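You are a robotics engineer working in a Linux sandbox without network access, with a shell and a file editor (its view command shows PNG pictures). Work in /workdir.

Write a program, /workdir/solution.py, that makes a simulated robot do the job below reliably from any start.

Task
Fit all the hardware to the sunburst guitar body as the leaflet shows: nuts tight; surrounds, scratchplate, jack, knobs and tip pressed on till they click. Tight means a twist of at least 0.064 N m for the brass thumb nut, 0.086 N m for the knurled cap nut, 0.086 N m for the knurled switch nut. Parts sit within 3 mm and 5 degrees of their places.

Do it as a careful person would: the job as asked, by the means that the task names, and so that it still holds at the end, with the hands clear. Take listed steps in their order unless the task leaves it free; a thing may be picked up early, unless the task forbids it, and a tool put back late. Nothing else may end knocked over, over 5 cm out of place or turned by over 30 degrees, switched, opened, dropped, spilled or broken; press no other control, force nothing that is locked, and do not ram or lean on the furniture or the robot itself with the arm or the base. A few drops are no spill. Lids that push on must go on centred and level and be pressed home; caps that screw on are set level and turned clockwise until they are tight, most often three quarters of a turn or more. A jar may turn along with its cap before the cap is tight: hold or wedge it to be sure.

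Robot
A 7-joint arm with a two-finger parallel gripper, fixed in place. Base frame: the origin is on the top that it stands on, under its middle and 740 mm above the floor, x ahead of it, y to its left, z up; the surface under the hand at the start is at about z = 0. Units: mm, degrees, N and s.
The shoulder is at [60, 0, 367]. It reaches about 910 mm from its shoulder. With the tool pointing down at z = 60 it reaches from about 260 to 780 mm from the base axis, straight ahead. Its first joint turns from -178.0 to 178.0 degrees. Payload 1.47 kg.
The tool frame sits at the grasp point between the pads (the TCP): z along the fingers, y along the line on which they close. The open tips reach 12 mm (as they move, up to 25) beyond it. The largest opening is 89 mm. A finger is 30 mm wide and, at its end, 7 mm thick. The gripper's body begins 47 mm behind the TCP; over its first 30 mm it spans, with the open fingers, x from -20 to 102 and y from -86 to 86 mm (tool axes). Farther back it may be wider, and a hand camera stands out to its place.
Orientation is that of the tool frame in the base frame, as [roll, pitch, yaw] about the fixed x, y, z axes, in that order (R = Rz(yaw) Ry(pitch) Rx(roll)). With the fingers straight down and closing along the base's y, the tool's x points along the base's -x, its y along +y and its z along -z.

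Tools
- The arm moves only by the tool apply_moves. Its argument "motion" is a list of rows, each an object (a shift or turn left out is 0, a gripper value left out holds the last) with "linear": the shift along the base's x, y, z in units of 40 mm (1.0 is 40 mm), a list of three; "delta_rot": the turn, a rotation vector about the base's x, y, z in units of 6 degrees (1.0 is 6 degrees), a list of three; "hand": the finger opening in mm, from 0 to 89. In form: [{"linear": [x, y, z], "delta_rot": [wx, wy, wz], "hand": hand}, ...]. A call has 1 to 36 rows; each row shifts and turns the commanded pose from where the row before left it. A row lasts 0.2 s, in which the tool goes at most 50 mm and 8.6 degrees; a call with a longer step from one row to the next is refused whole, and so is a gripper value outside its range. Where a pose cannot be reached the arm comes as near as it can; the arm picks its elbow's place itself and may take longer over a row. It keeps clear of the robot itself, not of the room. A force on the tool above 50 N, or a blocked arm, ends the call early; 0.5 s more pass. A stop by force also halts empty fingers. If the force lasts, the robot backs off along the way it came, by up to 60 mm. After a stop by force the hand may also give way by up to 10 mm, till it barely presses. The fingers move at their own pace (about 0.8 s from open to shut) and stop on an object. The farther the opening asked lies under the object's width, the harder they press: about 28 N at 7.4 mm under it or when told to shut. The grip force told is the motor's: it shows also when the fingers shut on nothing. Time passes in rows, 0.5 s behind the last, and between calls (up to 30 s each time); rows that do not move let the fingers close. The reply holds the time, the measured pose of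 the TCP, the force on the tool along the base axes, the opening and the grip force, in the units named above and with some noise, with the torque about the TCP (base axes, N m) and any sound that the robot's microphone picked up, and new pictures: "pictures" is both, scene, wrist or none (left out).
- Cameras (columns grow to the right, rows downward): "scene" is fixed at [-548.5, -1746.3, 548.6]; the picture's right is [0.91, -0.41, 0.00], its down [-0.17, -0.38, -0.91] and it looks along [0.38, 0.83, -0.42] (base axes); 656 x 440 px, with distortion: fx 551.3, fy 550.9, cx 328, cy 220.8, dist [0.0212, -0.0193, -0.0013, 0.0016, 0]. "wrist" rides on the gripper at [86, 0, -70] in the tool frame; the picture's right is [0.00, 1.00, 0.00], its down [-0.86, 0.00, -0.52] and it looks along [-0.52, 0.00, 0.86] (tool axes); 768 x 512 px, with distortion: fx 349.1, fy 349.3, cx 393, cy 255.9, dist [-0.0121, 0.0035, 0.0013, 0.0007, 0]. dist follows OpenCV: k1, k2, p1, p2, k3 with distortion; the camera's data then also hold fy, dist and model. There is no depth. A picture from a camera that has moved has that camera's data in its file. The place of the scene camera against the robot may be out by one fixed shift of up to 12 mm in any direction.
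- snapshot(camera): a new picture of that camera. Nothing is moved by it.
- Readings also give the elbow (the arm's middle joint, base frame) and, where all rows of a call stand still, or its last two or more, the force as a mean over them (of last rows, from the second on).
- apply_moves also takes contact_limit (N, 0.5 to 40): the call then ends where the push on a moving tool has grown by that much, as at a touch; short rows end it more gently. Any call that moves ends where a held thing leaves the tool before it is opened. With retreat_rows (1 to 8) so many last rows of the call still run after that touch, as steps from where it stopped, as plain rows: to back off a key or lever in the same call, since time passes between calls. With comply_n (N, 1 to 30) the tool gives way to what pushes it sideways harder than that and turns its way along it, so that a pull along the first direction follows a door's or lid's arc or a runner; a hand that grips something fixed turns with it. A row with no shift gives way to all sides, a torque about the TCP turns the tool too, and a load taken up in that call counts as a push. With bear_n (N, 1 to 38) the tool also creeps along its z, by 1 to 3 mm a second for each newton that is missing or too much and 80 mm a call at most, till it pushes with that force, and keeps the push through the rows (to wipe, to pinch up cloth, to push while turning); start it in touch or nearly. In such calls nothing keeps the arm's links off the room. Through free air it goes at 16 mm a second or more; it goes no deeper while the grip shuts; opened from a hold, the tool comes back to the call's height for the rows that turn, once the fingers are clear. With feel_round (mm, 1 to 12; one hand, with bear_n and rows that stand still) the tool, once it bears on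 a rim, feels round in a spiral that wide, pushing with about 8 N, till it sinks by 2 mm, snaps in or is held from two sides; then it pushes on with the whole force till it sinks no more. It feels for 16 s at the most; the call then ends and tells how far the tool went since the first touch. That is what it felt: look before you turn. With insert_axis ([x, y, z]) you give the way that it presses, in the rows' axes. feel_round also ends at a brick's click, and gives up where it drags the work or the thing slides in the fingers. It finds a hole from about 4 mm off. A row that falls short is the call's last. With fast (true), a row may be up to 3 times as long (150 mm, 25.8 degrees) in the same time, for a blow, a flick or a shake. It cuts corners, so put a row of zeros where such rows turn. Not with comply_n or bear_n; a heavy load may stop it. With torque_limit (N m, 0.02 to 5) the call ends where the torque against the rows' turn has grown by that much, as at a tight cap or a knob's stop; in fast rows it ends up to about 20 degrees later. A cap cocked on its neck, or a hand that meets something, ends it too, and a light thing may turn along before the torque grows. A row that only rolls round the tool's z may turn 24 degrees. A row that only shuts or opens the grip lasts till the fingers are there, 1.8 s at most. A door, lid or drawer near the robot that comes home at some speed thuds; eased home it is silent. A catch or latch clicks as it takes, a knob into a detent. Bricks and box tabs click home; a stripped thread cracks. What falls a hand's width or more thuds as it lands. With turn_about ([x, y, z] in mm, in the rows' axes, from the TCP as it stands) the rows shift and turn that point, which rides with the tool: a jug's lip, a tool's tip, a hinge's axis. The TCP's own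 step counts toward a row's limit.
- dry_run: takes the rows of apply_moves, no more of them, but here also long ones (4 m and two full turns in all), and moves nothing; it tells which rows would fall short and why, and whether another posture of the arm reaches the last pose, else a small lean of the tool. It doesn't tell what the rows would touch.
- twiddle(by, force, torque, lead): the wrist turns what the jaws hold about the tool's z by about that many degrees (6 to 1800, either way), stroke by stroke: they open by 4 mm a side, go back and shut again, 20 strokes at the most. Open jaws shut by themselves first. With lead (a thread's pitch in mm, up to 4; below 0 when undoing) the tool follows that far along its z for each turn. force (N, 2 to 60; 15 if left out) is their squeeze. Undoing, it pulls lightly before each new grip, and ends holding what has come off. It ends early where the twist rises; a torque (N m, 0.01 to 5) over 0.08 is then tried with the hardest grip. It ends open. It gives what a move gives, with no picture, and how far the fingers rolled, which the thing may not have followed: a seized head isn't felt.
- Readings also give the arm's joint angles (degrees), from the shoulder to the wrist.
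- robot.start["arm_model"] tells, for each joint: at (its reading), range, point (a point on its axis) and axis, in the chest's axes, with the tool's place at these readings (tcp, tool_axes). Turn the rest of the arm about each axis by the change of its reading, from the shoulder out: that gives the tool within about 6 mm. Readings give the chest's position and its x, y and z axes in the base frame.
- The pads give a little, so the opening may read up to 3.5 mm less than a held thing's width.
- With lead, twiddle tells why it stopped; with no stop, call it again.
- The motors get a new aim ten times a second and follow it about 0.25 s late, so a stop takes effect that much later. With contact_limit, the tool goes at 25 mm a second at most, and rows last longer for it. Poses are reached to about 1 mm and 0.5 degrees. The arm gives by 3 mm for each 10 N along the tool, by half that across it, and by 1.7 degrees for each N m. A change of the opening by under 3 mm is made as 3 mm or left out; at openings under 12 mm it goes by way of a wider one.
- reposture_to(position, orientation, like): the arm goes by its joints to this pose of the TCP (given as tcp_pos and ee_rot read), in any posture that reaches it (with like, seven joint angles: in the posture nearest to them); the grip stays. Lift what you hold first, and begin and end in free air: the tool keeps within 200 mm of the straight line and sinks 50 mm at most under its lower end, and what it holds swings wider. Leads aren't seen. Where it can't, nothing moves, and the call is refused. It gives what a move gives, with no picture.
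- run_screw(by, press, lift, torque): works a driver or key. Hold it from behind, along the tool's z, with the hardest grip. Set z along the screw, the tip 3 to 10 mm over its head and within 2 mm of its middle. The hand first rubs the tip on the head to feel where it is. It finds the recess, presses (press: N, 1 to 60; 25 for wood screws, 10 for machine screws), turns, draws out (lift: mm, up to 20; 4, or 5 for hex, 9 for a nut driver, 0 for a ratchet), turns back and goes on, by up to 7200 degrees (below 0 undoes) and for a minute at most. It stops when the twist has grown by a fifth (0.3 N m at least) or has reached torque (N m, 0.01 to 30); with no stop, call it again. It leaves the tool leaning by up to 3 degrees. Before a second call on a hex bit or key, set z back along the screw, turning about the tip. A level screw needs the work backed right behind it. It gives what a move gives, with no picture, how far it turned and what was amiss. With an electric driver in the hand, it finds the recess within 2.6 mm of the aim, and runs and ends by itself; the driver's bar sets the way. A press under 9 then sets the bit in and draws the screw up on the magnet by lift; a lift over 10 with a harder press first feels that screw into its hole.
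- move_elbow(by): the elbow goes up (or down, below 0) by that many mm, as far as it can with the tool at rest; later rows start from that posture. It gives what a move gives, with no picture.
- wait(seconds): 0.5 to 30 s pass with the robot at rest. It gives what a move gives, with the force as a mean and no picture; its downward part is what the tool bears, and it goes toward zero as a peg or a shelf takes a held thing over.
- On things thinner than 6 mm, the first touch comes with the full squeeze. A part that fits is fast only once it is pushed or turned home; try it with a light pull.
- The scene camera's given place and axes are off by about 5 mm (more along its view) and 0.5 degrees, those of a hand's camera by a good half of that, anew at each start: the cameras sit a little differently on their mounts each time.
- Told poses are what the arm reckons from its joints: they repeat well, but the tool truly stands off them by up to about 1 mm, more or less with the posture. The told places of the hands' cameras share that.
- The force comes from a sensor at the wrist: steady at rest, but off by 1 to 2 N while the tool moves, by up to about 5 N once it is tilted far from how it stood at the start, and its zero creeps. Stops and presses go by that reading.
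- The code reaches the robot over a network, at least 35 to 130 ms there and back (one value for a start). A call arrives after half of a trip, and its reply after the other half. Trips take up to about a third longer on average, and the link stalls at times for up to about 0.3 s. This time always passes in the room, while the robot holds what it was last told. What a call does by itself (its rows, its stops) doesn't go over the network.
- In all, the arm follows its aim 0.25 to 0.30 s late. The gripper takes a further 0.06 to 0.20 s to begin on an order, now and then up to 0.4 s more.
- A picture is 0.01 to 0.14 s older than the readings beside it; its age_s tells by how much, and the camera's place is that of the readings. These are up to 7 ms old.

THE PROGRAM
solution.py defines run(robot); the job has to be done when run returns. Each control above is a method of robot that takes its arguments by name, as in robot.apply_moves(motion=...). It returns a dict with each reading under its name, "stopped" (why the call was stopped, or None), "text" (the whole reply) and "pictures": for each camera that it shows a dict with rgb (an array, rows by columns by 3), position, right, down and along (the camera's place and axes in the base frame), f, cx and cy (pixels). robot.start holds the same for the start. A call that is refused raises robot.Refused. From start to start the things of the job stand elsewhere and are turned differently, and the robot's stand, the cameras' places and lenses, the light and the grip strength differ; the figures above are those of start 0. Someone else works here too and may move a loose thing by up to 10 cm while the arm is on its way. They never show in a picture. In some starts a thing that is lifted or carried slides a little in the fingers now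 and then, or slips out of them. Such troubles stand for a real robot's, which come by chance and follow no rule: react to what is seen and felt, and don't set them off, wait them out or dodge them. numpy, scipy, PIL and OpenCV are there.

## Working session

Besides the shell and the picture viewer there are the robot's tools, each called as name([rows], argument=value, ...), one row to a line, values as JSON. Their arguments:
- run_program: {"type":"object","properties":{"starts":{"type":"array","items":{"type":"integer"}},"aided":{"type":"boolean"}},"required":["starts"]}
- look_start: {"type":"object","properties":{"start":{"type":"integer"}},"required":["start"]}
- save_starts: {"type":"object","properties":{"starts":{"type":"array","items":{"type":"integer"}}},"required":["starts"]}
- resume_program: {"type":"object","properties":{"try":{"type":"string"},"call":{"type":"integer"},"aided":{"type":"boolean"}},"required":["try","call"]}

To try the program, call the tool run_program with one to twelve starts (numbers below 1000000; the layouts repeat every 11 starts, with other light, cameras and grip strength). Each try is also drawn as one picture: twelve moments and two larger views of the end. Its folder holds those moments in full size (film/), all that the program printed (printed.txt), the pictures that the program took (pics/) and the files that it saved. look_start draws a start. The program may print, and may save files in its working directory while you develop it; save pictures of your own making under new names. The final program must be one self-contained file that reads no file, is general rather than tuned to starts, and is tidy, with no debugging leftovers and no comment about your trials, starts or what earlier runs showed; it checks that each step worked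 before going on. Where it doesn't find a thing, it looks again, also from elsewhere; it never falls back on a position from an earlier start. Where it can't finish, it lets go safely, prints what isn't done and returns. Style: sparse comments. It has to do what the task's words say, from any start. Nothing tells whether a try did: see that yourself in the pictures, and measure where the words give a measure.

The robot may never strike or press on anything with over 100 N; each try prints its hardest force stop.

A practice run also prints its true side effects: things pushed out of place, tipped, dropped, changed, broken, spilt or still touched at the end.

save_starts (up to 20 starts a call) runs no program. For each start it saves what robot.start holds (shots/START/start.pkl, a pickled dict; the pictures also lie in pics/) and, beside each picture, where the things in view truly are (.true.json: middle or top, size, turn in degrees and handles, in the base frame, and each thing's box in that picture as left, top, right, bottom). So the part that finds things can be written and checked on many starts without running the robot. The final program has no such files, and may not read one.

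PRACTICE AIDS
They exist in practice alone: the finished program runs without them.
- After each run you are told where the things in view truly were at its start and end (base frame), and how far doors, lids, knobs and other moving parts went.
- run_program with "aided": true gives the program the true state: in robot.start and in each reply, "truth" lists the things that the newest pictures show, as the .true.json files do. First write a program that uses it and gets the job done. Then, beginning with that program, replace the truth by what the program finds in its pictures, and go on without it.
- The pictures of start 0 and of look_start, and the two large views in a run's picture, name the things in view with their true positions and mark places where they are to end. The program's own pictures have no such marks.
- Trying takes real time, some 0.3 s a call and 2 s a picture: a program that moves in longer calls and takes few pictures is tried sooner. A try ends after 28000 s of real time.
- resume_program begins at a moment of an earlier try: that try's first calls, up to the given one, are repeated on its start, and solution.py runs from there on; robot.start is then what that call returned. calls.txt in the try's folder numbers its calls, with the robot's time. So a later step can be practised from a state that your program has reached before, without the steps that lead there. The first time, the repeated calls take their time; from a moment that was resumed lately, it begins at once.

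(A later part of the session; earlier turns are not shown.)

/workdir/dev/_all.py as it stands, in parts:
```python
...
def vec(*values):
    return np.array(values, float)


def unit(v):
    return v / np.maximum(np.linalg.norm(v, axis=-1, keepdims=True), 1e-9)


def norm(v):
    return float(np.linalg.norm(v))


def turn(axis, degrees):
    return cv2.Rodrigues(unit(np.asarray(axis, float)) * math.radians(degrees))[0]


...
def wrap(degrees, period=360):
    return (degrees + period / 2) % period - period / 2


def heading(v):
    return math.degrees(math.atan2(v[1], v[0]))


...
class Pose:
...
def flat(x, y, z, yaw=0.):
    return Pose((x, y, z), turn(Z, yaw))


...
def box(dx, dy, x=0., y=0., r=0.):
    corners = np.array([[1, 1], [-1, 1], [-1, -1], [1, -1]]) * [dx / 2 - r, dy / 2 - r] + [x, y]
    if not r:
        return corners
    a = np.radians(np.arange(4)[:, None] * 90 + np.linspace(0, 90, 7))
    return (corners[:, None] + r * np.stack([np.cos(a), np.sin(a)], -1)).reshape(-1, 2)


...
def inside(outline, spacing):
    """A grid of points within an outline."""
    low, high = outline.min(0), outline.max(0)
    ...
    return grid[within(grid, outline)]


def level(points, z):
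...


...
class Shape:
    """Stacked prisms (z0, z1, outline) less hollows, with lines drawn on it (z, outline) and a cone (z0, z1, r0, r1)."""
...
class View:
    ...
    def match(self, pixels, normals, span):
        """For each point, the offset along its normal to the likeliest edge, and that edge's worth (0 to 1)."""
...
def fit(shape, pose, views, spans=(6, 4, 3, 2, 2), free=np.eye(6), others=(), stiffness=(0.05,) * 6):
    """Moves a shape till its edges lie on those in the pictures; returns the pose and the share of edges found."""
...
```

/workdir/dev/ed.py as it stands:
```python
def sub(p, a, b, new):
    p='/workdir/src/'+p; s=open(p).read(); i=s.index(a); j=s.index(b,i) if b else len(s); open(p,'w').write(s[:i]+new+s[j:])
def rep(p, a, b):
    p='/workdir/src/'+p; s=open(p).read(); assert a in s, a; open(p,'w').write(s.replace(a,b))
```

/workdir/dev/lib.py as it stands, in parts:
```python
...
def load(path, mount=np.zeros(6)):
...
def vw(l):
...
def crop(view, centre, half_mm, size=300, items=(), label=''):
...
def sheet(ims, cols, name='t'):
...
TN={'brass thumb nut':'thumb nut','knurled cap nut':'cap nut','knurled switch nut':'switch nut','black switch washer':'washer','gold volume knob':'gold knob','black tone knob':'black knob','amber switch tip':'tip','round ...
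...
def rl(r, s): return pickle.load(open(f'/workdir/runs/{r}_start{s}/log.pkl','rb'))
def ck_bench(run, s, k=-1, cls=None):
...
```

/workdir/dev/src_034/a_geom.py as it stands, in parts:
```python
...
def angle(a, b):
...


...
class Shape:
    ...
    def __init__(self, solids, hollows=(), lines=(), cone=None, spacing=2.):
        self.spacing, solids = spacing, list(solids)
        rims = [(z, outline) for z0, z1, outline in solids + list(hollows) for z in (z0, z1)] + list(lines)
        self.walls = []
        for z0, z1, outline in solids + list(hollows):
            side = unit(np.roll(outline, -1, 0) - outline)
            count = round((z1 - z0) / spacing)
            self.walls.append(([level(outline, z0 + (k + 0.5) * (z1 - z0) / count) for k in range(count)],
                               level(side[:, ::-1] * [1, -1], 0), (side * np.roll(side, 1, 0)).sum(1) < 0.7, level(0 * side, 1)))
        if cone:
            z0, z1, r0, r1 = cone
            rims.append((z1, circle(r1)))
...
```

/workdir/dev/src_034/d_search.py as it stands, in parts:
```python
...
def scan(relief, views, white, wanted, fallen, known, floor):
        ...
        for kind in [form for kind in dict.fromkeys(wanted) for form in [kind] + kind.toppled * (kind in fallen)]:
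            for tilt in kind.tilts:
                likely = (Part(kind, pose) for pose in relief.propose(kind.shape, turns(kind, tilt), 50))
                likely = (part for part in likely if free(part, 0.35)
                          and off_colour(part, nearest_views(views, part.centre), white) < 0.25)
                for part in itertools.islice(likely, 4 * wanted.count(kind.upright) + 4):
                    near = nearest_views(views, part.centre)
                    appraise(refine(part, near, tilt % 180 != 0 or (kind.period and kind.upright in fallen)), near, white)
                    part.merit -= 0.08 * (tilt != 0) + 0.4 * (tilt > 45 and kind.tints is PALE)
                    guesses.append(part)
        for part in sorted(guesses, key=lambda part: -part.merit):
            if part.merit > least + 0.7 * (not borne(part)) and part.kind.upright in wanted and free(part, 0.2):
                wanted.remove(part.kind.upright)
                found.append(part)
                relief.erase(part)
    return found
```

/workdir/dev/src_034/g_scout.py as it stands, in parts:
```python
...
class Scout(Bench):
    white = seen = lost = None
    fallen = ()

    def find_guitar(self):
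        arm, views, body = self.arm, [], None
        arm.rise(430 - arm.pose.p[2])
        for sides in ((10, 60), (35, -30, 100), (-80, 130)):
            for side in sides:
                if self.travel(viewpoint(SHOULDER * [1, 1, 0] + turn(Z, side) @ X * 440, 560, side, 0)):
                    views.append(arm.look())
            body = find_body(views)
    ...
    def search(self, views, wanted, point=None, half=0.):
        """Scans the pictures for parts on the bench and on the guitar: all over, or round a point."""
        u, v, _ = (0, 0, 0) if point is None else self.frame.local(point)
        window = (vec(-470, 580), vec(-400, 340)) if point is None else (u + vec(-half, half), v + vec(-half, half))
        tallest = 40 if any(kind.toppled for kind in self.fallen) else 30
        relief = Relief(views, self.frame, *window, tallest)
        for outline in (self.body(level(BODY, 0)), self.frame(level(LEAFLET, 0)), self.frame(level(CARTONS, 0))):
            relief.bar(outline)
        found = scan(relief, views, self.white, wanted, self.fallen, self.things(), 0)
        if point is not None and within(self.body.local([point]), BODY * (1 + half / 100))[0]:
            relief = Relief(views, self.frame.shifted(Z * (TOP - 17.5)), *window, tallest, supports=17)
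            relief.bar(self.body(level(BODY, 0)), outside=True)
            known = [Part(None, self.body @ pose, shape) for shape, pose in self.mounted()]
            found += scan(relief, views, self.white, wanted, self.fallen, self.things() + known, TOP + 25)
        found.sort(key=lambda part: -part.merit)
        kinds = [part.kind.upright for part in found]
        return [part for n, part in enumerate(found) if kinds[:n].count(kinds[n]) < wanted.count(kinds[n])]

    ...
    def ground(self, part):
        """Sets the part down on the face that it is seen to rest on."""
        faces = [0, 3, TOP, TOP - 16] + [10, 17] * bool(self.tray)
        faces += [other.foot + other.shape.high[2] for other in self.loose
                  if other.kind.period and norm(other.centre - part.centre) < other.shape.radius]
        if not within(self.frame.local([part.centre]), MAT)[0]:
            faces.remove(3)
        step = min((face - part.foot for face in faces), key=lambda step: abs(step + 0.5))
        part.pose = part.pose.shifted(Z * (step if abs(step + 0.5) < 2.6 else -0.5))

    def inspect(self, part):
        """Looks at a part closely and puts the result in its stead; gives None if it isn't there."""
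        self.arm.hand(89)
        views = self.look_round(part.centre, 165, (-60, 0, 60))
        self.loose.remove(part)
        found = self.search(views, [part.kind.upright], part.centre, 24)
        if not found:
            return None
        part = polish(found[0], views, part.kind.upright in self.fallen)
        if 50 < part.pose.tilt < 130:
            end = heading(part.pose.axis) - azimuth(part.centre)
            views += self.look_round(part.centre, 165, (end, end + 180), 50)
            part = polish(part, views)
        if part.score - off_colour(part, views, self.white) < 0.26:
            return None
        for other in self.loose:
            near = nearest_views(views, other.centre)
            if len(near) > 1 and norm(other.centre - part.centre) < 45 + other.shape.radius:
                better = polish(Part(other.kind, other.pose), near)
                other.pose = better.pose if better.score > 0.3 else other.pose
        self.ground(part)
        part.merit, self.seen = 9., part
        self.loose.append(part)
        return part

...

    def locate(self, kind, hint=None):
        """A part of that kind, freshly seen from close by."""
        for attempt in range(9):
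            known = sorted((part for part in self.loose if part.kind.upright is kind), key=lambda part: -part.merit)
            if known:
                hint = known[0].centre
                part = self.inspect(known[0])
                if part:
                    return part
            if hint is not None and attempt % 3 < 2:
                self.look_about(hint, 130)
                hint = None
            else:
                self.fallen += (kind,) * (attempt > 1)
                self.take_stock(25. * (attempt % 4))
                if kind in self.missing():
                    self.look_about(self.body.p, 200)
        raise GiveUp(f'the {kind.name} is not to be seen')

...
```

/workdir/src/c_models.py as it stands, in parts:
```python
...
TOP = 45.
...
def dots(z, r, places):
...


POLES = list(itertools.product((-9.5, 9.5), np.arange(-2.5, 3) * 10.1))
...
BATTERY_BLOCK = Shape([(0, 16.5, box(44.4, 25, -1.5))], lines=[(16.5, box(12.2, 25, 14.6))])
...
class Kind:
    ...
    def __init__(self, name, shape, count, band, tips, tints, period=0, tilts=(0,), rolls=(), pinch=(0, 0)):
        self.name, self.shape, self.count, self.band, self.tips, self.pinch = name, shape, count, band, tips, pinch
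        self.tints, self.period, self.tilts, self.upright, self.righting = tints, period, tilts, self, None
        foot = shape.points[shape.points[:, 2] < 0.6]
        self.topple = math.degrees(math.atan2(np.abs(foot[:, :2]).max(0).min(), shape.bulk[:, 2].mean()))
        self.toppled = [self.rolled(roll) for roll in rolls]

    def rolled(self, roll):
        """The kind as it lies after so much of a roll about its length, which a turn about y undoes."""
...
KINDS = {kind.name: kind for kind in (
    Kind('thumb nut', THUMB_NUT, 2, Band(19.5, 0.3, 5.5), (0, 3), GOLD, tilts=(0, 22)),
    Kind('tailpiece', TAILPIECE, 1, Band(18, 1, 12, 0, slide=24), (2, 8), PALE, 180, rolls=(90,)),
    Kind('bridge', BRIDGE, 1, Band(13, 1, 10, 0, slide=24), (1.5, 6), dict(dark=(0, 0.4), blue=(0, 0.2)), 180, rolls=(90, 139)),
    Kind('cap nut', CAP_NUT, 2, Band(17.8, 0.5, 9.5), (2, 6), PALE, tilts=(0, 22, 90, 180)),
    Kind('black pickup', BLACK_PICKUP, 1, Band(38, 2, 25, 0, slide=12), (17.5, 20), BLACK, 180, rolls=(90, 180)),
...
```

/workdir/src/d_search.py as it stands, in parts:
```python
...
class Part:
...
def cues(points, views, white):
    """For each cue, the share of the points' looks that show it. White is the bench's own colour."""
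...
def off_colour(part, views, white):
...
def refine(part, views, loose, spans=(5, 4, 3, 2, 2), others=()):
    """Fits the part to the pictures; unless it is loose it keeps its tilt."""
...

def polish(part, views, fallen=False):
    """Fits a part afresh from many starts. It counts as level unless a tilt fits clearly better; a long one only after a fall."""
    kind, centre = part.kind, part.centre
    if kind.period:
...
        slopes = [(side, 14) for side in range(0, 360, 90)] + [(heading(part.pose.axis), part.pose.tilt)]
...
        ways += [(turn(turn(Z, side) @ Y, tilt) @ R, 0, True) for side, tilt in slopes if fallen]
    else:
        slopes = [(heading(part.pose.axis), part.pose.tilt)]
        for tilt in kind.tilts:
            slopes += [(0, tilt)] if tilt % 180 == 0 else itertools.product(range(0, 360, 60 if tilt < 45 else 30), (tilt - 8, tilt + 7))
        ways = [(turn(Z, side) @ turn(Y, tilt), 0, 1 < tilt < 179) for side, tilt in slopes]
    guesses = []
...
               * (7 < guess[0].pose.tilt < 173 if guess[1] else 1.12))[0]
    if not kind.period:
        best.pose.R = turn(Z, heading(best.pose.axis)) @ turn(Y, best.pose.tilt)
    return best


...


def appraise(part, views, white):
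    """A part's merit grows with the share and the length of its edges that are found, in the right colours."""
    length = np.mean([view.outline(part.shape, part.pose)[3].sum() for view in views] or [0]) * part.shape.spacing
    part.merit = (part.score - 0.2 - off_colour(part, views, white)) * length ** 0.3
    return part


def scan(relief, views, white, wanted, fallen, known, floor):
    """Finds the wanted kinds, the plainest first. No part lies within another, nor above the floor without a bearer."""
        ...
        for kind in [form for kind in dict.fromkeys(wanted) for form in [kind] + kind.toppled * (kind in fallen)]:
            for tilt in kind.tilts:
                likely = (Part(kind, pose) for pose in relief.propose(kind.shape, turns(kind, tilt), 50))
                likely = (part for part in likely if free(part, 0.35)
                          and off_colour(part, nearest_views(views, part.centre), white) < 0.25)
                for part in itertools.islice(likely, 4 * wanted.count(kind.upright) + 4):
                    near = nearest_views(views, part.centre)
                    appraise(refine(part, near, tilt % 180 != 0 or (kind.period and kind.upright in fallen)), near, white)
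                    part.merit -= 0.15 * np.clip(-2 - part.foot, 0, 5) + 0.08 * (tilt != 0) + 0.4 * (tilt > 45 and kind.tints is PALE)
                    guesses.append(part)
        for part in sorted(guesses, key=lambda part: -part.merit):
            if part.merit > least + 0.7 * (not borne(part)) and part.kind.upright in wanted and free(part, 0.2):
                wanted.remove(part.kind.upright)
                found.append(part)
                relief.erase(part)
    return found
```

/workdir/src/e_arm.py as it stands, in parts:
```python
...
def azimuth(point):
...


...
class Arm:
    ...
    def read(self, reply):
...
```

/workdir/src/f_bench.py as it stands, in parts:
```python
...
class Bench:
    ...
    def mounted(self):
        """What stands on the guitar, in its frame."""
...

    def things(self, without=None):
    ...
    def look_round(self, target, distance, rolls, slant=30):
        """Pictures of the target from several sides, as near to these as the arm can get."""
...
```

```bash
cd /workdir; cat > /tmp/e2.py <<'EOF'
exec(open('/workdir/dev/ed.py').read())
sub('d_search.py', "def polish(", "def appraise(", '''def polish(part, views, fallen=False):
    """Fits a part afresh from many starts. It counts as level unless a tilt fits clearly better; a long one only after a fall."""
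    kind, centre = part.kind, part.centre
    if kind.period:
        R, sight = turn(Z, part.pose.yaw), unit(np.mean([view.pose.p for view in views], 0) - centre)
        length = R[:, (part.shape.high - part.shape.low).argmax()]
        slopes = [(side, 14) for side in range(0, 360, 90)] + [(heading(part.pose.axis), part.pose.tilt)]
        ways = [(R, step * sign, False) for step in (4 * R @ X, 5 * R @ Y, 9 * length, 4 * sight) for sign in (1, -1)]
        ways += [(R @ turn(Z, spin), 0, False) for spin in range(0, kind.period, 180)]
        ways += [(turn(turn(Z, side) @ Y, tilt) @ R, 0, True) for side, tilt in slopes if fallen]
    else:
        slopes = [(heading(part.pose.axis), part.pose.tilt)]
        for tilt in kind.tilts:
            slopes += [(0, tilt)] if tilt % 180 == 0 else itertools.product(range(0, 360, 60 if tilt < 45 else 30), (tilt - 8, tilt + 7))
        ways = [(turn(Z, side) @ turn(Y, tilt), 0, 1 < tilt < 179) for side, tilt in slopes]
    guesses = []
    for loose, count in ((False, 3), (True, 6)):
        starts = [Part(kind, Pose(centre + step - R @ part.shape.centre, R)) for R, step, free in ways if free == loose]
        starts = sorted((refine(start, views, loose, (8, 6, 4)) for start in starts), key=lambda guess: -guess.score)
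        guesses += [(refine(guess, views, loose, (4, 3, 2, 2)), loose) for guess in starts[:count]]
    best = max(guesses, key=lambda guess: guess[0].score * (guess[0].foot > -2.5 or 0.7)
               * (7 < guess[0].pose.tilt < 173 if guess[1] else 1.12))[0]
    if not kind.period:
        best.pose.R = turn(Z, heading(best.pose.axis)) @ turn(Y, best.pose.tilt)
    return best


def orient(battery, views, white):
    """Turns the battery's pose end for end if the end that should be orange is the bluer one."""
    ends = (battery.pose(level(inside(box(8, 16, x), 2), battery.shape.high[2])) for x in (14.5, -17.5))
    front, back = (cues([end] * len(views), views, white)['blue'] for end in ends)
    if front > back:
        battery.pose = battery.pose @ flat(2 * battery.shape.centre[0], 0, 0, 180)
        refine(battery, views, False, (3, 2, 2))


''')
rep('d_search.py', "part.merit -= 0.08 * (tilt != 0) + 0.4", "part.merit -= 0.15 * np.clip(-2 - part.foot, 0, 5) + 0.08 * (tilt != 0) + 0.4")
EOF
python3 /tmp/e2.py; cat > /tmp/p1.py <<'EOF'
exec(open('/workdir/dev/lib.py').read())
import re as _re
# top-face marks: upright vs overturned
rows=[]
for run,ss in (('034',(35,36,37,38,39,41,42,43)),('033',(0,5,8,11))):
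  for s in ss:
    L=rl(run,s); j=ck_bench(run,s,0)
    for l in open(f'/workdir/runs/{run}_start{s}/out.txt'):
        m=_re.match(r'  inspect v(\d+) (nickel pickup|black pickup|surround|battery) (ROLL1)? +\[(.*?)\] t(\d+) s(\S+) (.*)',l)
        if not m: continue
        i=int(m[1]); V=[vw(L[k]) for k in range(i-2,i+1) if L[k]['tag']=='inspect']; K=KINDS[m[2]]
        c=j.frame(np.array(m[4].split(),float))
        T=[t for e in L[i-2:i+1] for t in (e['truth'] or []) if TN.get(t['name'])==K.name and norm(vec(*t['centre'])-c)<10]
        if not T: continue
        rows.append((run,s,i,K.name,c,T[0],j.white,[L[k] for k in range(i-2,i+1) if L[k]['tag']=='inspect']))
pickle.dump(rows,open('/tmp/p1.pkl','wb')); print(len(rows))
print(rows[0][5])
EOF
python3 /tmp/p1.py
```

```text
90
{'name': 'black humbucker', 'centre': [274.0, 681.0, 13.0], 'size': [38.0, 70.0, 26.0], 'yaw': 120.0, 'tilt': 0, 'foot_top_z': [0.0, 26.0]}
```

```bash
cd /workdir; cat > /tmp/p2.py <<'EOF'
exec(open('/workdir/dev/lib.py').read())
rows=pickle.load(open('/tmp/p1.pkl','rb')); ims=[]
MK={'nickel pickup':Shape([],lines=dots(25.4,2.6,POLES),spacing=1.2),'black pickup':Shape([],lines=dots(25.8,2.6,POLES),spacing=1.2),'surround':Shape([],lines=dots(8,2,[(0,-40.5),(0,40.5)]),spacing=.8)}
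seen={}
for run,s,i,n,c,T,white,E in rows:
    K=KINDS[n]; V=[vw(e) for e in E]
    key=(n,T['tilt']); seen[key]=seen.get(key,0)+1
    if seen[key]>(9 if n!='battery' else 99): continue
    R=turn(Z,T['yaw']); p=Part(K,Pose(c-R@K.shape.centre,R)); p=polish(p,V)
    if n=='battery':
        ends = [p.pose(level(inside(box(8, 16, x), 2), 16.5)) for x in (14.5, -17.5)]
        q=Part(K,p.pose@flat(-3,0,0,180)); orient(q,V,white)
        print(run,s,i,n,'dyaw',round(wrap(p.pose.yaw-T['yaw'])),f'{p.score:.2f}',[round(cues([e]*len(V),V,white)['blue'],2) for e in ends],'flipped->',round(wrap(q.pose.yaw-T['yaw'])),(p.centre-T['centre']).round(1)); continue
    m=fit(MK[n],p.pose,V,(2,2),np.eye(6)[:3],stiffness=(3,)*6)[1]
    o=polish(Part(K.toppled[-1],Pose(c-R@K.shape.centre,R)),V)
    print(run,s,i,n,T['tilt'],f'up {p.score:.2f} over {o.score:.2f} marks {m:.2f}',(p.centre-T['centre']).round(1))
    if seen[key]<3: ims+=[crop(v,c,55,260) for v in V[:2]]
sheet(ims,6)
EOF
OMP_NUM_THREADS=1 python3 /tmp/p2.py
```

```text
034 35 109 black pickup 0 up 0.53 over 0.41 marks 0.71 [-1.   1.4  0.9]
034 35 116 nickel pickup 0 up 0.49 over 0.58 marks 0.47 [-1.2  0.7 -0.1]
034 35 123 surround 0 up 0.64 over 0.64 marks 0.54 [-0.9  2.4  1.3]
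034 35 127 surround 0 up 0.53 over 0.53 marks 0.56 [-1.1  0.8  0.4]
034 35 137 surround 0 up 0.57 over 0.57 marks 0.56 [-0.2  0.7  0.5]
034 35 144 surround 0 up 0.59 over 0.59 marks 0.59 [-1.2  1.6  0.8]
034 35 162 battery dyaw 0 0.54 [np.float64(0.0), np.float64(1.0)] flipped-> 0 [-0.7  0.5 -0.3]
034 36 89 black pickup 0 up 0.56 over 0.43 marks 0.81 [ 0.6  0.8 -0. ]
034 36 96 nickel pickup 0 up 0.51 over 0.57 marks 0.59 [ 0.9  1.1 -0.1]
034 36 106 nickel pickup 0 up 0.43 over 0.49 marks 0.51 [ 1.1  1.  -0.7]
034 37 83 black pickup 0 up 0.53 over 0.41 marks 0.74 [-0.8 -0.2  0.3]
034 37 90 surround 0 up 0.67 over 0.67 marks 0.62 [-1.5  0.1  0.3]
034 37 102 nickel pickup 0 up 0.45 over 0.43 marks 0.64 [-0.8  0.7 -0. ]
034 37 109 surround 0 up 0.66 over 0.67 marks 0.55 [ 0.1 -0.6  0.2]
034 37 116 surround 0 up 0.70 over 0.71 marks 0.58 [-1.7  0.7  0.1]
034 37 136 battery dyaw 0 0.58 [np.float64(0.0), np.float64(1.0)] flipped-> 0 [ 0.6  1.7 -0.1]
034 37 142 battery dyaw 0 0.59 [np.float64(0.0), np.float64(1.0)] flipped-> 0 [ 1.2  1.8 -0.2]
034 38 110 black pickup 0 up 0.47 over 0.40 marks 0.64 [ 0.6 -2.2 -0.2]
034 38 117 nickel pickup 0 up 0.35 over 0.38 marks 0.40 [-0.  -2.3  0.2]
034 38 124 surround 0 up 0.65 over 0.66 marks 0.52 [-0.2 -2.5 -0.6]
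034 38 131 surround 0 up 0.58 over 0.59 marks 0.56 [ 0.1 -2.8  0.4]
034 38 155 battery dyaw 1 0.49 [np.float64(0.0), np.float64(1.0)] flipped-> 1 [-1.2 -3.2 -0. ]
034 41 93 black pickup 0 up 0.55 over 0.37 marks 0.75 [0.1 0.3 0.1]
034 41 105 black pickup 0 up 0.44 over 0.40 marks 0.73 [ 0.  -0.4 -0.3]
034 41 112 black pickup 0 up 0.52 over 0.43 marks 0.81 [-0.2 -1.  -0.4]
034 41 119 nickel pickup 0 up 0.52 over 0.63 marks 0.68 [ 0.4  0.2 -0.2]
034 41 161 battery dyaw 1 0.59 [np.float64(0.0), np.float64(1.0)] flipped-> 1 [ 1.5 -0.2 -0.7]
034 41 165 battery dyaw -1 0.65 [np.float64(0.0), np.float64(1.0)] flipped-> -1 [ 0.6  1.  -0.7]
034 42 178 black pickup 0 up 0.47 over 0.44 marks 0.62 [0.4 0.1 0.6]
034 42 189 nickel pickup 0 up 0.49 over 0.52 marks 0.60 [-0.2 -0.1  0.1]
034 42 196 nickel pickup 0 up 0.39 over 0.45 marks 0.48 [ 0.1  1.2 -0.4]
034 42 208 nickel pickup 0 up 0.42 over 0.48 marks 0.49 [ 0.9  0.5 -0.3]
034 43 83 black pickup 0 up 0.47 over 0.36 marks 0.58 [-0.1  0.1  0.7]
034 43 141 battery dyaw 0 0.60 [np.float64(0.0), np.float64(1.0)] flipped-> 0 [-1.3 -0.9  0.2]
033 0 67 nickel pickup 180 up 0.30 over 0.44 marks 0.02 [-0.  -1.7 -1.1]
033 0 70 nickel pickup 180 up 0.27 over 0.41 marks 0.02 [ 0.9 -0.8 -0.4]
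033 0 79 nickel pickup 180 up 0.28 over 0.42 marks 0.02 [ 0.4 -0.9 -0.6]
033 0 93 nickel pickup 180 up 0.28 over 0.42 marks 0.04 [ 1.2  0.  -1.5]
033 0 96 nickel pickup 180 up 0.30 over 0.44 marks 0.03 [ 0.3 -0.9 -1.2]
033 0 99 nickel pickup 180 up 0.30 over 0.45 marks 0.02 [ 1.  -1.1 -0.7]
033 0 102 nickel pickup 180 up 0.30 over 0.44 marks 0.02 [-0.1 -1.7 -1.3]
033 0 105 nickel pickup 180 up 0.29 over 0.44 marks 0.02 [ 1.2 -0.6 -0.5]
033 0 112 nickel pickup 180 up 0.27 over 0.41 marks 0.03 [ 1.   1.3 -1.1]
```

View /workdir/pics/t.jpg

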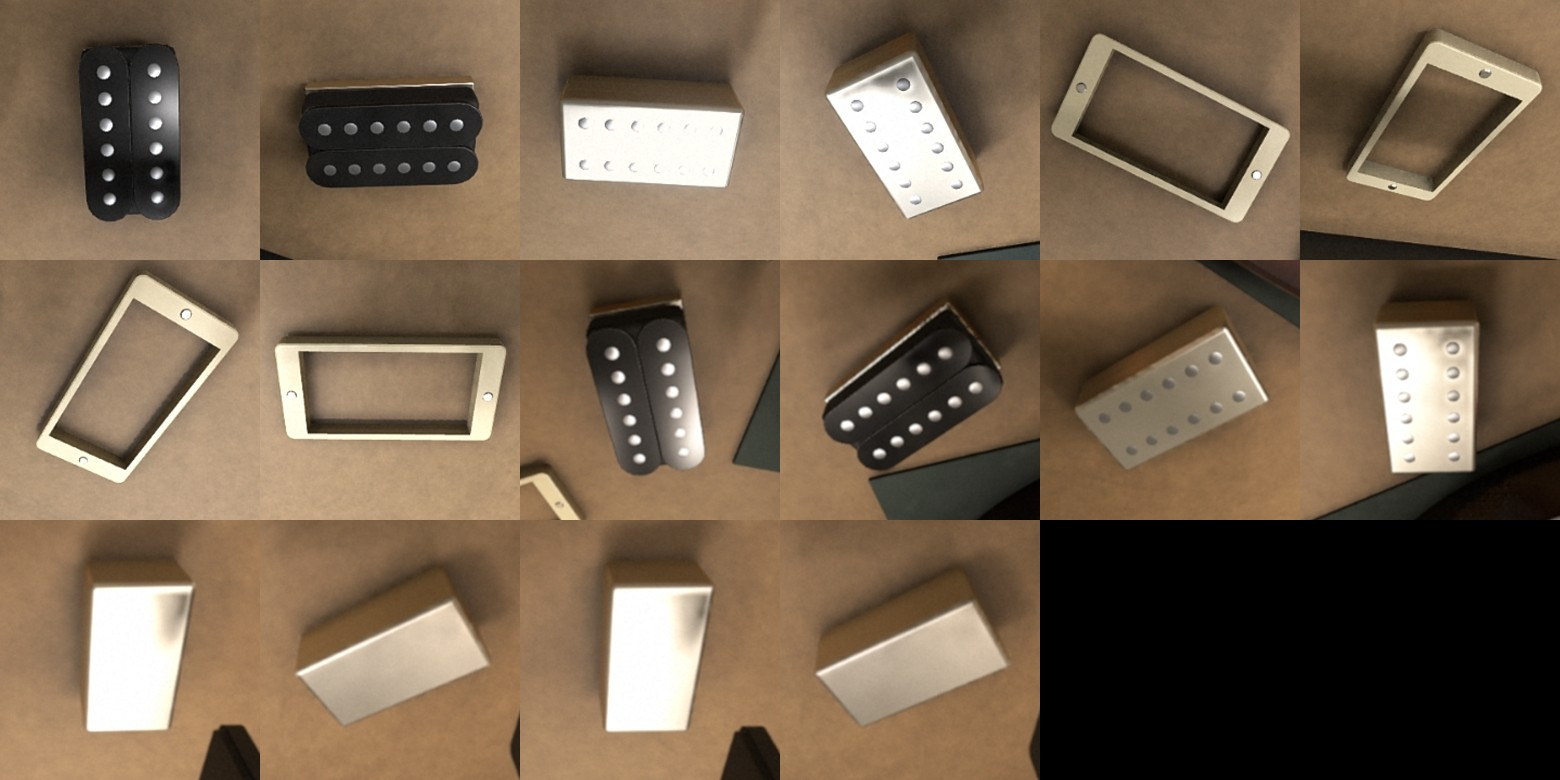

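```bash
cd /workdir; cat > /tmp/e3.py <<'EOF'
exec(open('/workdir/dev/ed.py').read())
rep('a_geom.py', "        self.spacing, solids = spacing, list(solids)\n", "        self.spacing, solids = spacing, list(solids)\n        self.lines = lines\n")
rep('c_models.py', "        self.toppled = [self.rolled(roll) for roll in rolls]\n", "        self.toppled = [self.rolled(roll) for roll in rolls]\n        self.marks = Shape([], lines=shape.lines, spacing=1) if 180 in rolls else None\n")
rep('d_search.py', "def orient(", '''def tell_faces(part, views):
    """A box-like part fits the pictures either way up; the marks on its top tell which is right."""
    kind, R = part.kind.upright, part.pose.R
    overturned = kind.toppled[-1]

    def marked(guess):
        if guess.kind is overturned:
            return 0.2
        pose = guess.pose @ guess.shape.pose if guess.kind.righting else guess.pose
        return fit(kind.marks, pose, views, (3, 2, 2), np.eye(6)[:3], [(guess.shape, guess.pose)], (3,) * 6)[1]

    forms = ((kind, R), (overturned, R)) if part.kind in (kind, overturned) else ((part.kind, R), (part.kind, R @ turn(Z, 180)))
    return max((refine(Part(form, Pose(part.centre - R @ form.shape.centre, R)), views, part.pose.tilt > 1) for form, R in forms), key=marked)


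def orient(''')
sub('g_scout.py', "        found = self.search(views, [part.kind.upright], part.centre, 24)", "        if part.score - off_colour(part", '''        kind, fallen = part.kind.upright, part.kind.upright in self.fallen
        found = self.search(views, [kind], part.centre, 24)
        if not found:
            return None
        part = polish(found[0], views, fallen)
        if 50 < part.pose.tilt < 130 or part.kind.righting:
            side = (part.pose.yaw if kind.period else heading(part.pose.axis)) - azimuth(part.centre)
            views += self.look_round(part.centre, 165, (side, side + 180), 50)
            part = polish(part, views, fallen)
        if fallen and kind.marks:
            part = tell_faces(part, views)
        if part.shape is BATTERY_BLOCK:
            orient(part, views, self.white)
''')
EOF
python3 /tmp/e3.py; cat > /tmp/p3.py <<'EOF'
exec(open('/workdir/dev/lib.py').read())
import re as _re, sys
seen={}
for run,ss in (('034',(36,42,35,38,41)),('033',(0,5,8,11)),('031',(7,))):
  for s in ss:
    L=rl(run,s); j=ck_bench(run,s,0); j.arm.hand=lambda w:0
    for l in open(f'/workdir/runs/{run}_start{s}/out.txt'):
        m=_re.match(r'  inspect v(\d+) (%s) (ROLL.)? +\[(.*?)\] t(\d+) s(\S+) (.*)'%sys.argv[1],l)
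        if not m: continue
        i=int(m[1]); E=[L[k] for k in range(i-2,i+1) if L[k]['tag']=='inspect']; K=KINDS[m[2]]
        c=j.frame(np.array(m[4].split(),float))
        T=[t for e in E for t in (e['truth'] or []) if TN.get(t['name'])==K.name and norm(vec(*t['centre'])-c)<15]
        if not T: continue
        T=T[0]; key=(K.name,T['tilt'],s); seen[key]=seen.get(key,0)+1
        if seen[key]>(2 if T['tilt']==0 else 6): continue
        V=[vw(e) for e in E]; calls=[V,[]]; j.look_round=lambda *a:calls.pop(0)
        p=Part(K,Pose(c-K.shape.centre)); j.loose=[p]; j.fallen=(K,); t=time.time()
        r=j.inspect(p)
        if not r: print(run,s,i,K.name,T['tilt'],'GONE'); continue
        up=r.pose.R@(r.shape.pose.R if r.kind.righting else np.eye(3))@Z
        print(run,s,i,K.name,'true',T['tilt'],'est',round(angle(up,Z)),'t%.0f'%r.pose.tilt,'up-heading',round(heading(up)),'yaw',T['yaw'],f's{r.score:.2f}',(r.centre-T['centre']).round(1),f'{time.time()-t:.0f}s',flush=True)
EOF
(OMP_NUM_THREADS=1 python3 /tmp/p3.py 'bridge' > /tmp/o1.txt 2>&1 &  OMP_NUM_THREADS=1 python3 /tmp/p3.py 'nickel pickup|black pickup|surround|tailpiece' > /tmp/o2.txt 2>&1; wait); cat /tmp/o1.txt /tmp/o2.txt
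```

```text
034 36 68 bridge true 0 est 0 t0 up-heading 0 yaw 68.0 s0.65 [-0.6  1.1 -1.8] 2s
034 42 69 bridge true 0 est 0 t0 up-heading 0 yaw 151.0 s0.56 [-0.1  0.6 -1.8] 2s
034 42 79 bridge true 90 est 90 t0 up-heading 39 yaw 39.0 s0.56 [ 0.5 -1.1 -0.6] 2s
034 42 83 bridge true 90 est 90 t0 up-heading 87 yaw 87.0 s0.68 [ 0.1  0.4 -0.6] 3s
034 42 93 bridge true 90 est 90 t0 up-heading 86 yaw 86.0 s0.64 [ 0.5  0.4 -0.6] 3s
034 42 97 bridge true 90 est 90 t0 up-heading 129 yaw -51.0 s0.49 [-1.9  3.  -0.6] 3s
034 42 107 bridge true 90 est 90 t0 up-heading 134 yaw -46.0 s0.48 [-2.3  2.3 -0.6] 3s
034 42 111 bridge true 90 est 90 t0 up-heading 127 yaw 126.0 s0.51 [ 0.4  0.8 -0.6] 3s
034 42 132 bridge true 139 est 139 t0 up-heading 125 yaw 124.0 s0.55 [ 0.9  1.1 -0.2] 2s
034 42 137 bridge true 139 est 139 t0 up-heading 125 yaw 124.0 s0.55 [ 1.   1.2 -0.2] 3s
034 42 141 bridge true 0 est 0 t0 up-heading 0 yaw -53.0 s0.72 [ 0.8  0.4 -1.8] 2s
034 35 65 bridge true 0 est 0 t0 up-heading 0 yaw -49.0 s0.48 [ 0.8  1.9 -1.8] 2s
034 35 77 bridge true 0 est 0 t0 up-heading 0 yaw -91.0 s0.57 [-0.   1.2 -1.8] 2s
034 38 57 bridge true 0 est 0 t0 up-heading 0 yaw 143.0 s0.59 [-3.2 -0.3 -1.8] 2s
034 41 65 bridge true 0 est 0 t0 up-heading 0 yaw 142.0 s0.69 [ 0.8 -0.4 -1.8] 2s
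033 5 156 bridge true 0 est 0 t0 up-heading 0 yaw 143.0 s0.74 [ 0.1  0.7 -1.8] 2s
033 11 37 bridge true 0 est 0 t0 up-heading 0 yaw 120.0 s0.71 [ 0.8 -1.4 -1.8] 2s
033 11 47 bridge true 90 est 90 t0 up-heading 78 yaw 78.0 s0.54 [ 0.1 -1.1 -0.6] 3s
033 11 50 bridge true 90 est 90 t0 up-heading 79 yaw 79.0 s0.56 [ 0.4 -0.8 -0.6] 3s
033 11 53 bridge true 90 est 90 t0 up-heading 78 yaw 78.0 s0.54 [ 0.3 -0.7 -0.6] 3s
033 11 56 bridge true 90 est 90 t0 up-heading 78 yaw 78.0 s0.65 [ 0.9 -1.5 -0.6] 3s
033 11 59 bridge true 90 est 90 t0 up-heading 78 yaw 78.0 s0.54 [-0.  -1.2 -0.6] 3s
033 11 62 bridge true 90 est 90 t0 up-heading 78 yaw 78.0 s0.62 [ 0.1 -1.6 -0.6] 3s
034 36 61 tailpiece true 0 est 0 t0 up-heading 0 yaw -45.0 s0.68 [-0.   0.5 -0.5] 1s
034 36 89 black pickup true 0 est 0 t0 up-heading 0 yaw -22.0 s0.56 [ 0.6  0.8 -0.1] 3s
034 36 96 nickel pickup true 0 est 0 t0 up-heading 0 yaw 19.0 s0.50 [ 0.9  1.1 -0.3] 2s
034 36 106 nickel pickup true 0 est 0 t0 up-heading 0 yaw -18.0 s0.43 [ 1.1  1.  -0.3] 3s
034 36 113 nickel pickup true 90 est 90 t0 up-heading -96 yaw 85.0 s0.47 [-0.2  0.3 -0.4] 3s
034 42 62 tailpiece true 0 est 0 t0 up-heading 0 yaw -45.0 s0.68 [-0.2  0.6 -0.5] 1s
034 42 178 black pickup true 0 est 0 t0 up-heading 0 yaw 74.0 s0.47 [ 0.4  0.1 -0.1] 3s
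034 42 185 surround true 0 est 0 t0 up-heading 0 yaw 52.0 s0.59 [-0.1 -0.6  0. ] 3s
034 42 189 nickel pickup true 0 est 0 t0 up-heading 0 yaw -72.0 s0.49 [-0.2 -0.1 -0.3] 2s
034 42 196 nickel pickup true 0 est 0 t0 up-heading 0 yaw -49.0 s0.40 [ 0.3  1.1 -0.3] 2s
034 42 229 surround true 0 est 0 t0 up-heading 0 yaw -72.0 s0.64 [0.7 0.2 0. ] 3s
034 35 58 tailpiece true 0 est 0 t0 up-heading 0 yaw -90.0 s0.55 [ 0.5  0.9 -0.5] 2s
034 35 109 black pickup true 0 est 0 t0 up-heading 0 yaw 120.0 s0.53 [-1.   1.4 -0.1] 3s
034 35 116 nickel pickup true 0 est 0 t0 up-heading 0 yaw -166.0 s0.50 [-1.2  0.7 -0.3] 3s
034 35 123 surround true 0 est 0 t0 up-heading 0 yaw -11.0 s0.64 [-0.9  2.4  0. ] 2s
034 35 127 surround true 0 est 0 t0 up-heading 0 yaw 87.0 s0.53 [-1.1  0.8 -0. ] 2s
034 38 50 tailpiece true 0 est 0 t0 up-heading 0 yaw 4.0 s0.53 [-1.9 -1.1 -0.5] 1s
034 38 110 black pickup true 0 est 0 t0 up-heading 0 yaw 128.0 s0.47 [ 0.6 -2.2 -0.1] 3s
034 38 117 nickel pickup true 0 est 0 t0 up-heading 0 yaw 167.0 s0.35 [-0.  -2.3 -0.3] 3s
034 38 124 surround true 0 est 0 t0 up-heading 0 yaw -161.0 s0.65 [-0.2 -2.5  0. ] 3s
034 38 131 surround true 0 est 0 t0 up-heading 0 yaw 51.0 s0.58 [ 0.1 -2.8  0. ] 3s
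034 41 54 tailpiece true 0 est 0 t0 up-heading 0 yaw 137.0 s0.70 [ 0.2 -0.3 -0.5] 2s
034 41 58 tailpiece true 0 est 0 t0 up-heading 0 yaw 139.0 s0.68 [-0.1 -1.1 -0.5] 2s
034 41 93 black pickup true 0 est 0 t0 up-heading 0 yaw 114.0 s0.55 [ 0.1  0.3 -0.1] 3s
034 41 105 black pickup true 0 est 0 t0 up-heading 0 yaw 134.0 s0.44 [ 0.  -0.4 -0.1] 7s
034 41 119 nickel pickup true 0 est 0 t0 up-heading 0 yaw -69.0 s0.53 [ 0.4  0.1 -0.3] 3s
034 41 126 surround true 0 est 0 t0 up-heading 0 yaw -30.0 s0.64 [-0.1  0.8  0. ] 3s
034 41 133 surround true 0 est 0 t0 up-heading 0 yaw 152.0 s0.67 [-0.3 -0.   0. ] 3s
033 0 37 black pickup true 0 est 0 t0 up-heading 0 yaw -79.0 s0.55 [ 0.6  0.5 -0.1] 3s
033 0 47 black pickup true 0 est 0 t0 up-heading 0 yaw 95.0 s0.51 [ 1.  -0.1 -0.1] 4s
033 0 54 nickel pickup true 0 est 0 t0 up-heading 0 yaw 80.0 s0.46 [ 1.3  0.7 -0.3] 3s
033 0 67 nickel pickup true 180 est 180 t0 up-heading 121 yaw 121.0 s0.44 [-0.  -1.7 -0.3] 3s
033 0 70 nickel pickup true 180 est 180 t0 up-heading 120 yaw 121.0 s0.40 [ 1.  -0.7 -0.3] 3s
033 0 79 nickel pickup true 180 est 180 t0 up-heading 120 yaw 120.0 s0.42 [ 0.4 -0.9 -0.3] 3s
033 0 87 nickel pickup true 180 est 180 t0 up-heading 120 yaw 120.0 s0.33 [ 1.   0.4 -3.3] 4s
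033 0 93 nickel pickup true 180 est 180 t0 up-heading 119 yaw 119.0 s0.42 [ 1.1  0.  -0.3] 3s
033 0 96 nickel pickup true 180 est 180 t0 up-heading 119 yaw 119.0 s0.43 [ 0.5 -0.7 -0.3] 3s
033 5 36 nickel pickup true 0 est 0 t0 up-heading 0 yaw 167.0 s0.43 [ 0.1  0.5 -0.3] 3s
033 5 53 nickel pickup true 0 est 0 t0 up-heading 0 yaw 99.0 s0.49 [-0.   1.1 -0.3] 3s
033 5 139 black pickup true 0 est 0 t0 up-heading 0 yaw 128.0 s0.58 [ 0.4  0.3 -0.1] 3s
033 5 149 black pickup true 0 est 0 t0 up-heading 0 yaw 113.0 s0.59 [ 0.7  0.6 -0.1] 3s
033 8 36 tailpiece true 0 est 0 t0 up-heading 0 yaw 137.0 s0.53 [-2.2  0.2 -0.5] 2s
033 8 40 tailpiece true 0 est 0 t0 up-heading 0 yaw 140.0 s0.57 [-1.3  1.4 -0.5] 2s
```

```bash
cd /workdir; cat > /tmp/e4.py <<'EOF'
exec(open('/workdir/dev/ed.py').read())
rep('g_scout.py', "(step if abs(step + 0.5) < 2.6 else -0.5)", "(step if abs(step + 0.5) < 2.6 or part.foot < 0 else -0.5)")
rep('g_scout.py', "    fallen = ()\n", "    fallen = mirages = ()\n")
rep('g_scout.py', "        found = scan(relief, views, self.white, wanted, self.fallen, self.things(), 0)", "        known = self.things() + [*self.mirages]\n        found = scan(relief, views, self.white, wanted, self.fallen, known, 0)")
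rep('g_scout.py', """            known = [Part(None, self.body @ pose, shape) for shape, pose in self.mounted()]
            found += scan(relief, views, self.white, wanted, self.fallen, self.things() + known, TOP + 25)""", """            known += [Part(None, self.body @ pose, shape) for shape, pose in self.mounted()]
            found += scan(relief, views, self.white, wanted, self.fallen, known, TOP + 25)""")
sub('g_scout.py', "    def locate(", "            if hint is not None and", '''    def locate(self, kind):
        """A part of that kind, freshly seen from close by. What twice doesn't bear a close look is passed over."""
        hint, misses, self.mirages = None, [], ()
        for attempt in range(9):
            likely = max((part for part in self.loose if part.kind.upright is kind), key=lambda part: part.merit, default=None)
            if likely:
                hint, part = likely.centre, self.inspect(likely)
                if part:
                    self.mirages = ()
                    return part
                self.mirages += (likely,) * any(norm(hint - miss) < 10 for miss in misses)
                misses.append(hint)
''')
EOF
python3 /tmp/e4.py; sed -n '/CK n=8/,$p' runs/034_start42/out.txt | cut -c1-170 | head -50; cat > /tmp/v1.py <<'EOF'
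exec(open('/workdir/dev/lib.py').read())
L=rl('034',42); j=ck_bench('034',42); c=j.body([80,0,10])
idx=[i for i in range(len(L)-40,len(L)) if L[i]['tag'] in('inspect','aim')]
print(idx,[L[i]['tag'] for i in idx]); print([t for t in L[-1]['truth'] if 'surr' in t['name'] or 'humb' in t['name']])
sheet([crop(vw(L[i]),c,80,330,label=str(i)) for i in idx[:2]+idx[-6:]],4)
EOF
python3 /tmp/v1.py
```

```text
CK n=8 t=2632.1 call=1016 real=3308 cpu=161
== surround
  inspect v229 surround  [ 410.3 -370.     4. ] t0 s0.64 [true-est [-0.3 -0.7  0. ] t0]
  take surround lean 0>0 roll -90 bite 6.0 w46.1 miss [ 0.3  0.  -0.3]
  aim v231 held [ 0.7 -0.3 23.8] t0.5 s0.55 [true-est [ 0.7 -0.4 -1. ] t0] body [-89.7  -2.6] 0.18 s0.47
  aim v232 held [ 1.1 -0.3 23.8] t0.2 s0.67 [true-est [-0.1 -0.  -0.7] t0] body [-89.6  -2.5] 0.17 s0.39
  insert off [0.2 0.1 2. ] F[ 0.1  0.  -0.9] clicks 0
  press clicks 1 stages [(4, 9.5, 0), (16, 11.0, 0), (27, 8.3, 1)]
  gap v233 0.3 [true-est [-0.1  0.5  0. ] t0]
CK n=9 t=2697.1 call=1048 real=3382 cpu=163
== surround
  inspect v236 surround  [-377.8   46.9    4. ] t0 s0.69 [true-est [-0.2  0.4  0. ] t0]
  take surround lean 0>0 roll -6 bite 6.0 w46.1 miss [ 0.5  0.  -1.3]
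  aim v238 held [ 0.4 -0.3 23.7] t0.1 s0.57 [true-est [ 0.6 -0.3 -1. ] t0] body [-89.4  -2.8] 0.22 s0.63
  aim v239 held [ 0.8 -0.6 23.6] t0.1 s0.70 [true-est [ 0.6 -0.6 -1.4] t0] body [-90.1  -2.9] 0.36 s0.54
  aim v240 held [ 1.2 -0.3 23.6] t0.4 s0.58 [true-est [ 0.5 -1.5 -0.6] t0] body [-89.4  -2.6] 0.25 s0.63
  aim v241 held [ 0.9 -0.3 23.7] t0.2 s0.70 [true-est [-0.2 -0.8 -1.4] t0] body [-89.6  -2.8] 0.32 s0.57
  aim v242 held [ 0.8 -0.4 23.7] t0.1 s0.56 [true-est [ 0.5 -0.8 -1.3] t0] body [-89.5  -2.8] 0.26 s0.63
  aim v243 held [ 1. -0. 24.] t0.1 s0.71 [true-est [ 0.1 -1.1 -0.6] t0] body [-89.3  -2.7] 0.27 s0.58
  !! insert t2770 v243: the surround does not go onto its seat
  lay [ 450.6 -290.8    4.7] t0
  spot_guitar [-88.9  -2.6  45. ] 0.2
== surround
  inspect v248 surround  [ 450. -291.    4.] t0 s0.63 [true-est [-0.2 -0.6  0. ] t0]
  take surround lean 0>0 roll -89 bite 6.0 w46.1 miss [0.2 0.  0.7]
  aim v250 held [ 0.8 -0.5 24.9] t0.3 s0.56 [true-est [ 0.7  0.2 -0.5] t0] body [-89.6  -3. ] 0.21 s0.63
  aim v251 held [ 1.1 -0.1 24.7] t0.3 s0.72 [true-est [-0.3 -0.6 -0.8] t0] body [-89.5  -2.6] 0.27 s0.58
  aim v252 held [ 1.  -0.3 24.5] t0.2 s0.58 [true-est [ 0.6 -0.7 -0.8] t1] body [-89.6  -3. ] 0.22 s0.64
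  aim v253 held [ 1.2 -0.4 24.6] t0.2 s0.73 [true-est [ 0.6 -0.8 -1.6] t0] body [-89.8  -2.7] 0.27 s0.54
  aim v254 held [ 1.4 -0.7 24.5] t0.4 s0.59 [true-est [ 0.1 -0.7 -1.2] t0] body [-89.9  -2.9] 0.25 s0.63
  aim v255 held [ 1.  -0.5 24.5] t0.4 s0.72 [true-est [ 0.2 -0.2 -1.2] t0] body [-89.7  -2.9] 0.34 s0.58
  !! insert t2863 v255: the surround does not go onto its seat
  lay [ 450.1 -290.3    5.2] t0
  spot_guitar [-89.   -2.8  45. ] 0.2
== surround
  inspect v260 surround  [ 450.5 -290.1    4. ] t0 s0.67 [true-est [-0.  -0.8  0. ] t0]
  take surround lean 0>0 roll 90 bite 6.0 w46.1 miss [-0.   0.  -0.3]
  aim v262 held [ 0.4 -0.6 24.1] t0.2 s0.54 [true-est [ 0.6 -0.7 -0.7] t0] body [-89.6  -2.9] 0.24 s0.65
  aim v263 held [ 0.4 -0.3 23.8] t0.1 s0.71 [true-est [ 0.2  0.2 -0.4] t0] body [-89.5  -2.7] 0.26 s0.59
  aim v264 held [ 0.5 -0.2 23.7] t0.2 s0.57 [true-est [ 0.4 -0.2 -1. ] t0] body [-89.3  -2.9] 0.23 s0.63
  aim v265 held [ 0.6 -0.5 23.6] t0.3 s0.71 [true-est [-0.3 -0.5 -1.2] t1] body [-89.6  -2.7] 0.34 s0.56
  aim v266 held [ 0.7 -0.2 23.7] t0.2 s0.56 [true-est [ 0.3 -1.  -0.5] t1] body [-89.3  -2.7] 0.22 s0.64
  aim v267 held [ 0.4 -0.6 23.6] t0.4 s0.71 [true-est [ 0.7 -0.9 -1.1] t0] body [-89.8  -2.9] 0.36 s0.55
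  !! insert t2953 v267: the surround does not go onto its seat
  lay [ 450.3 -290.3    4.9] t0
  spot_guitar [-88.9  -2.7  45. ] 0.2
== surround
  inspect v272 surround  [ 450.7 -290.3    4. ] t0 s0.64 [true-est [-0.3 -0.6  0. ] t0]
  take surround lean 0>0 roll -90 bite 6.0 w46.1 miss [-0.   0.   0.6]
  aim v274 held [ 1.5 -0.1 25.8] t0.0 s0.59 [true-est [ 0.4 -0.2 -1.9] t0] body [-89.4  -2.8] 0.23 s0.63
[260, 262, 263, 264, 265, 266, 267, 270, 271, 272, 274, 275, 276, 277] ['inspect', 'aim', 'aim', 'aim', 'aim', 'aim', 'aim', 'inspect', 'inspect', 'inspect', 'aim', 'aim', 'aim', 'aim']
[{'name': 'nickel humbucker', 'centre': [117.0, 282.0, 42.0], 'size': [38.0, 70.0, 26.0], 'yaw': -45.0, 'tilt': 0, 'foot_top_z': [29.0, 55.0]}, {'name': 'black humbucker', 'centre': [54.0, 346.0, 42.0], 'size': [38.0, 70.0, 26.0], 'yaw': -45.0, 'tilt': 0, 'foot_top_z': [29.0, 55.0]}, {'name': 'brass thumb nut', 'centre': [48.0, 403.0, 51.0], 'size': [20.0, 19.0, 6.0], 'yaw': 110.0, 'tilt': 0, 'foot_top_z': [48.0, 54.0]}, {'name': 'brass thumb nut', 'centre': [-4.0, 351.0, 51.0], 'size': [20.0, 19.0, 6.0], 'yaw': 56.0, 'tilt': 0, 'foot_top_z': [48.0, 54.0]}, {'name': 'cream pickup surround', 'centre': [53.0, 346.0, 49.0], 'size': [46.0, 90.0, 8.0], 'yaw': 135.0, 'tilt': 0, 'foot_top_z': [45.0, 53.0]}, {'name': 'cream pickup surround', 'centre': [121.0, 277.0, 54.0], 'size': [46.0, 90.0, 8.0], 'yaw': 136.0, 'tilt': 13, 'foot_top_z': [45.0, 64.0]}]
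```

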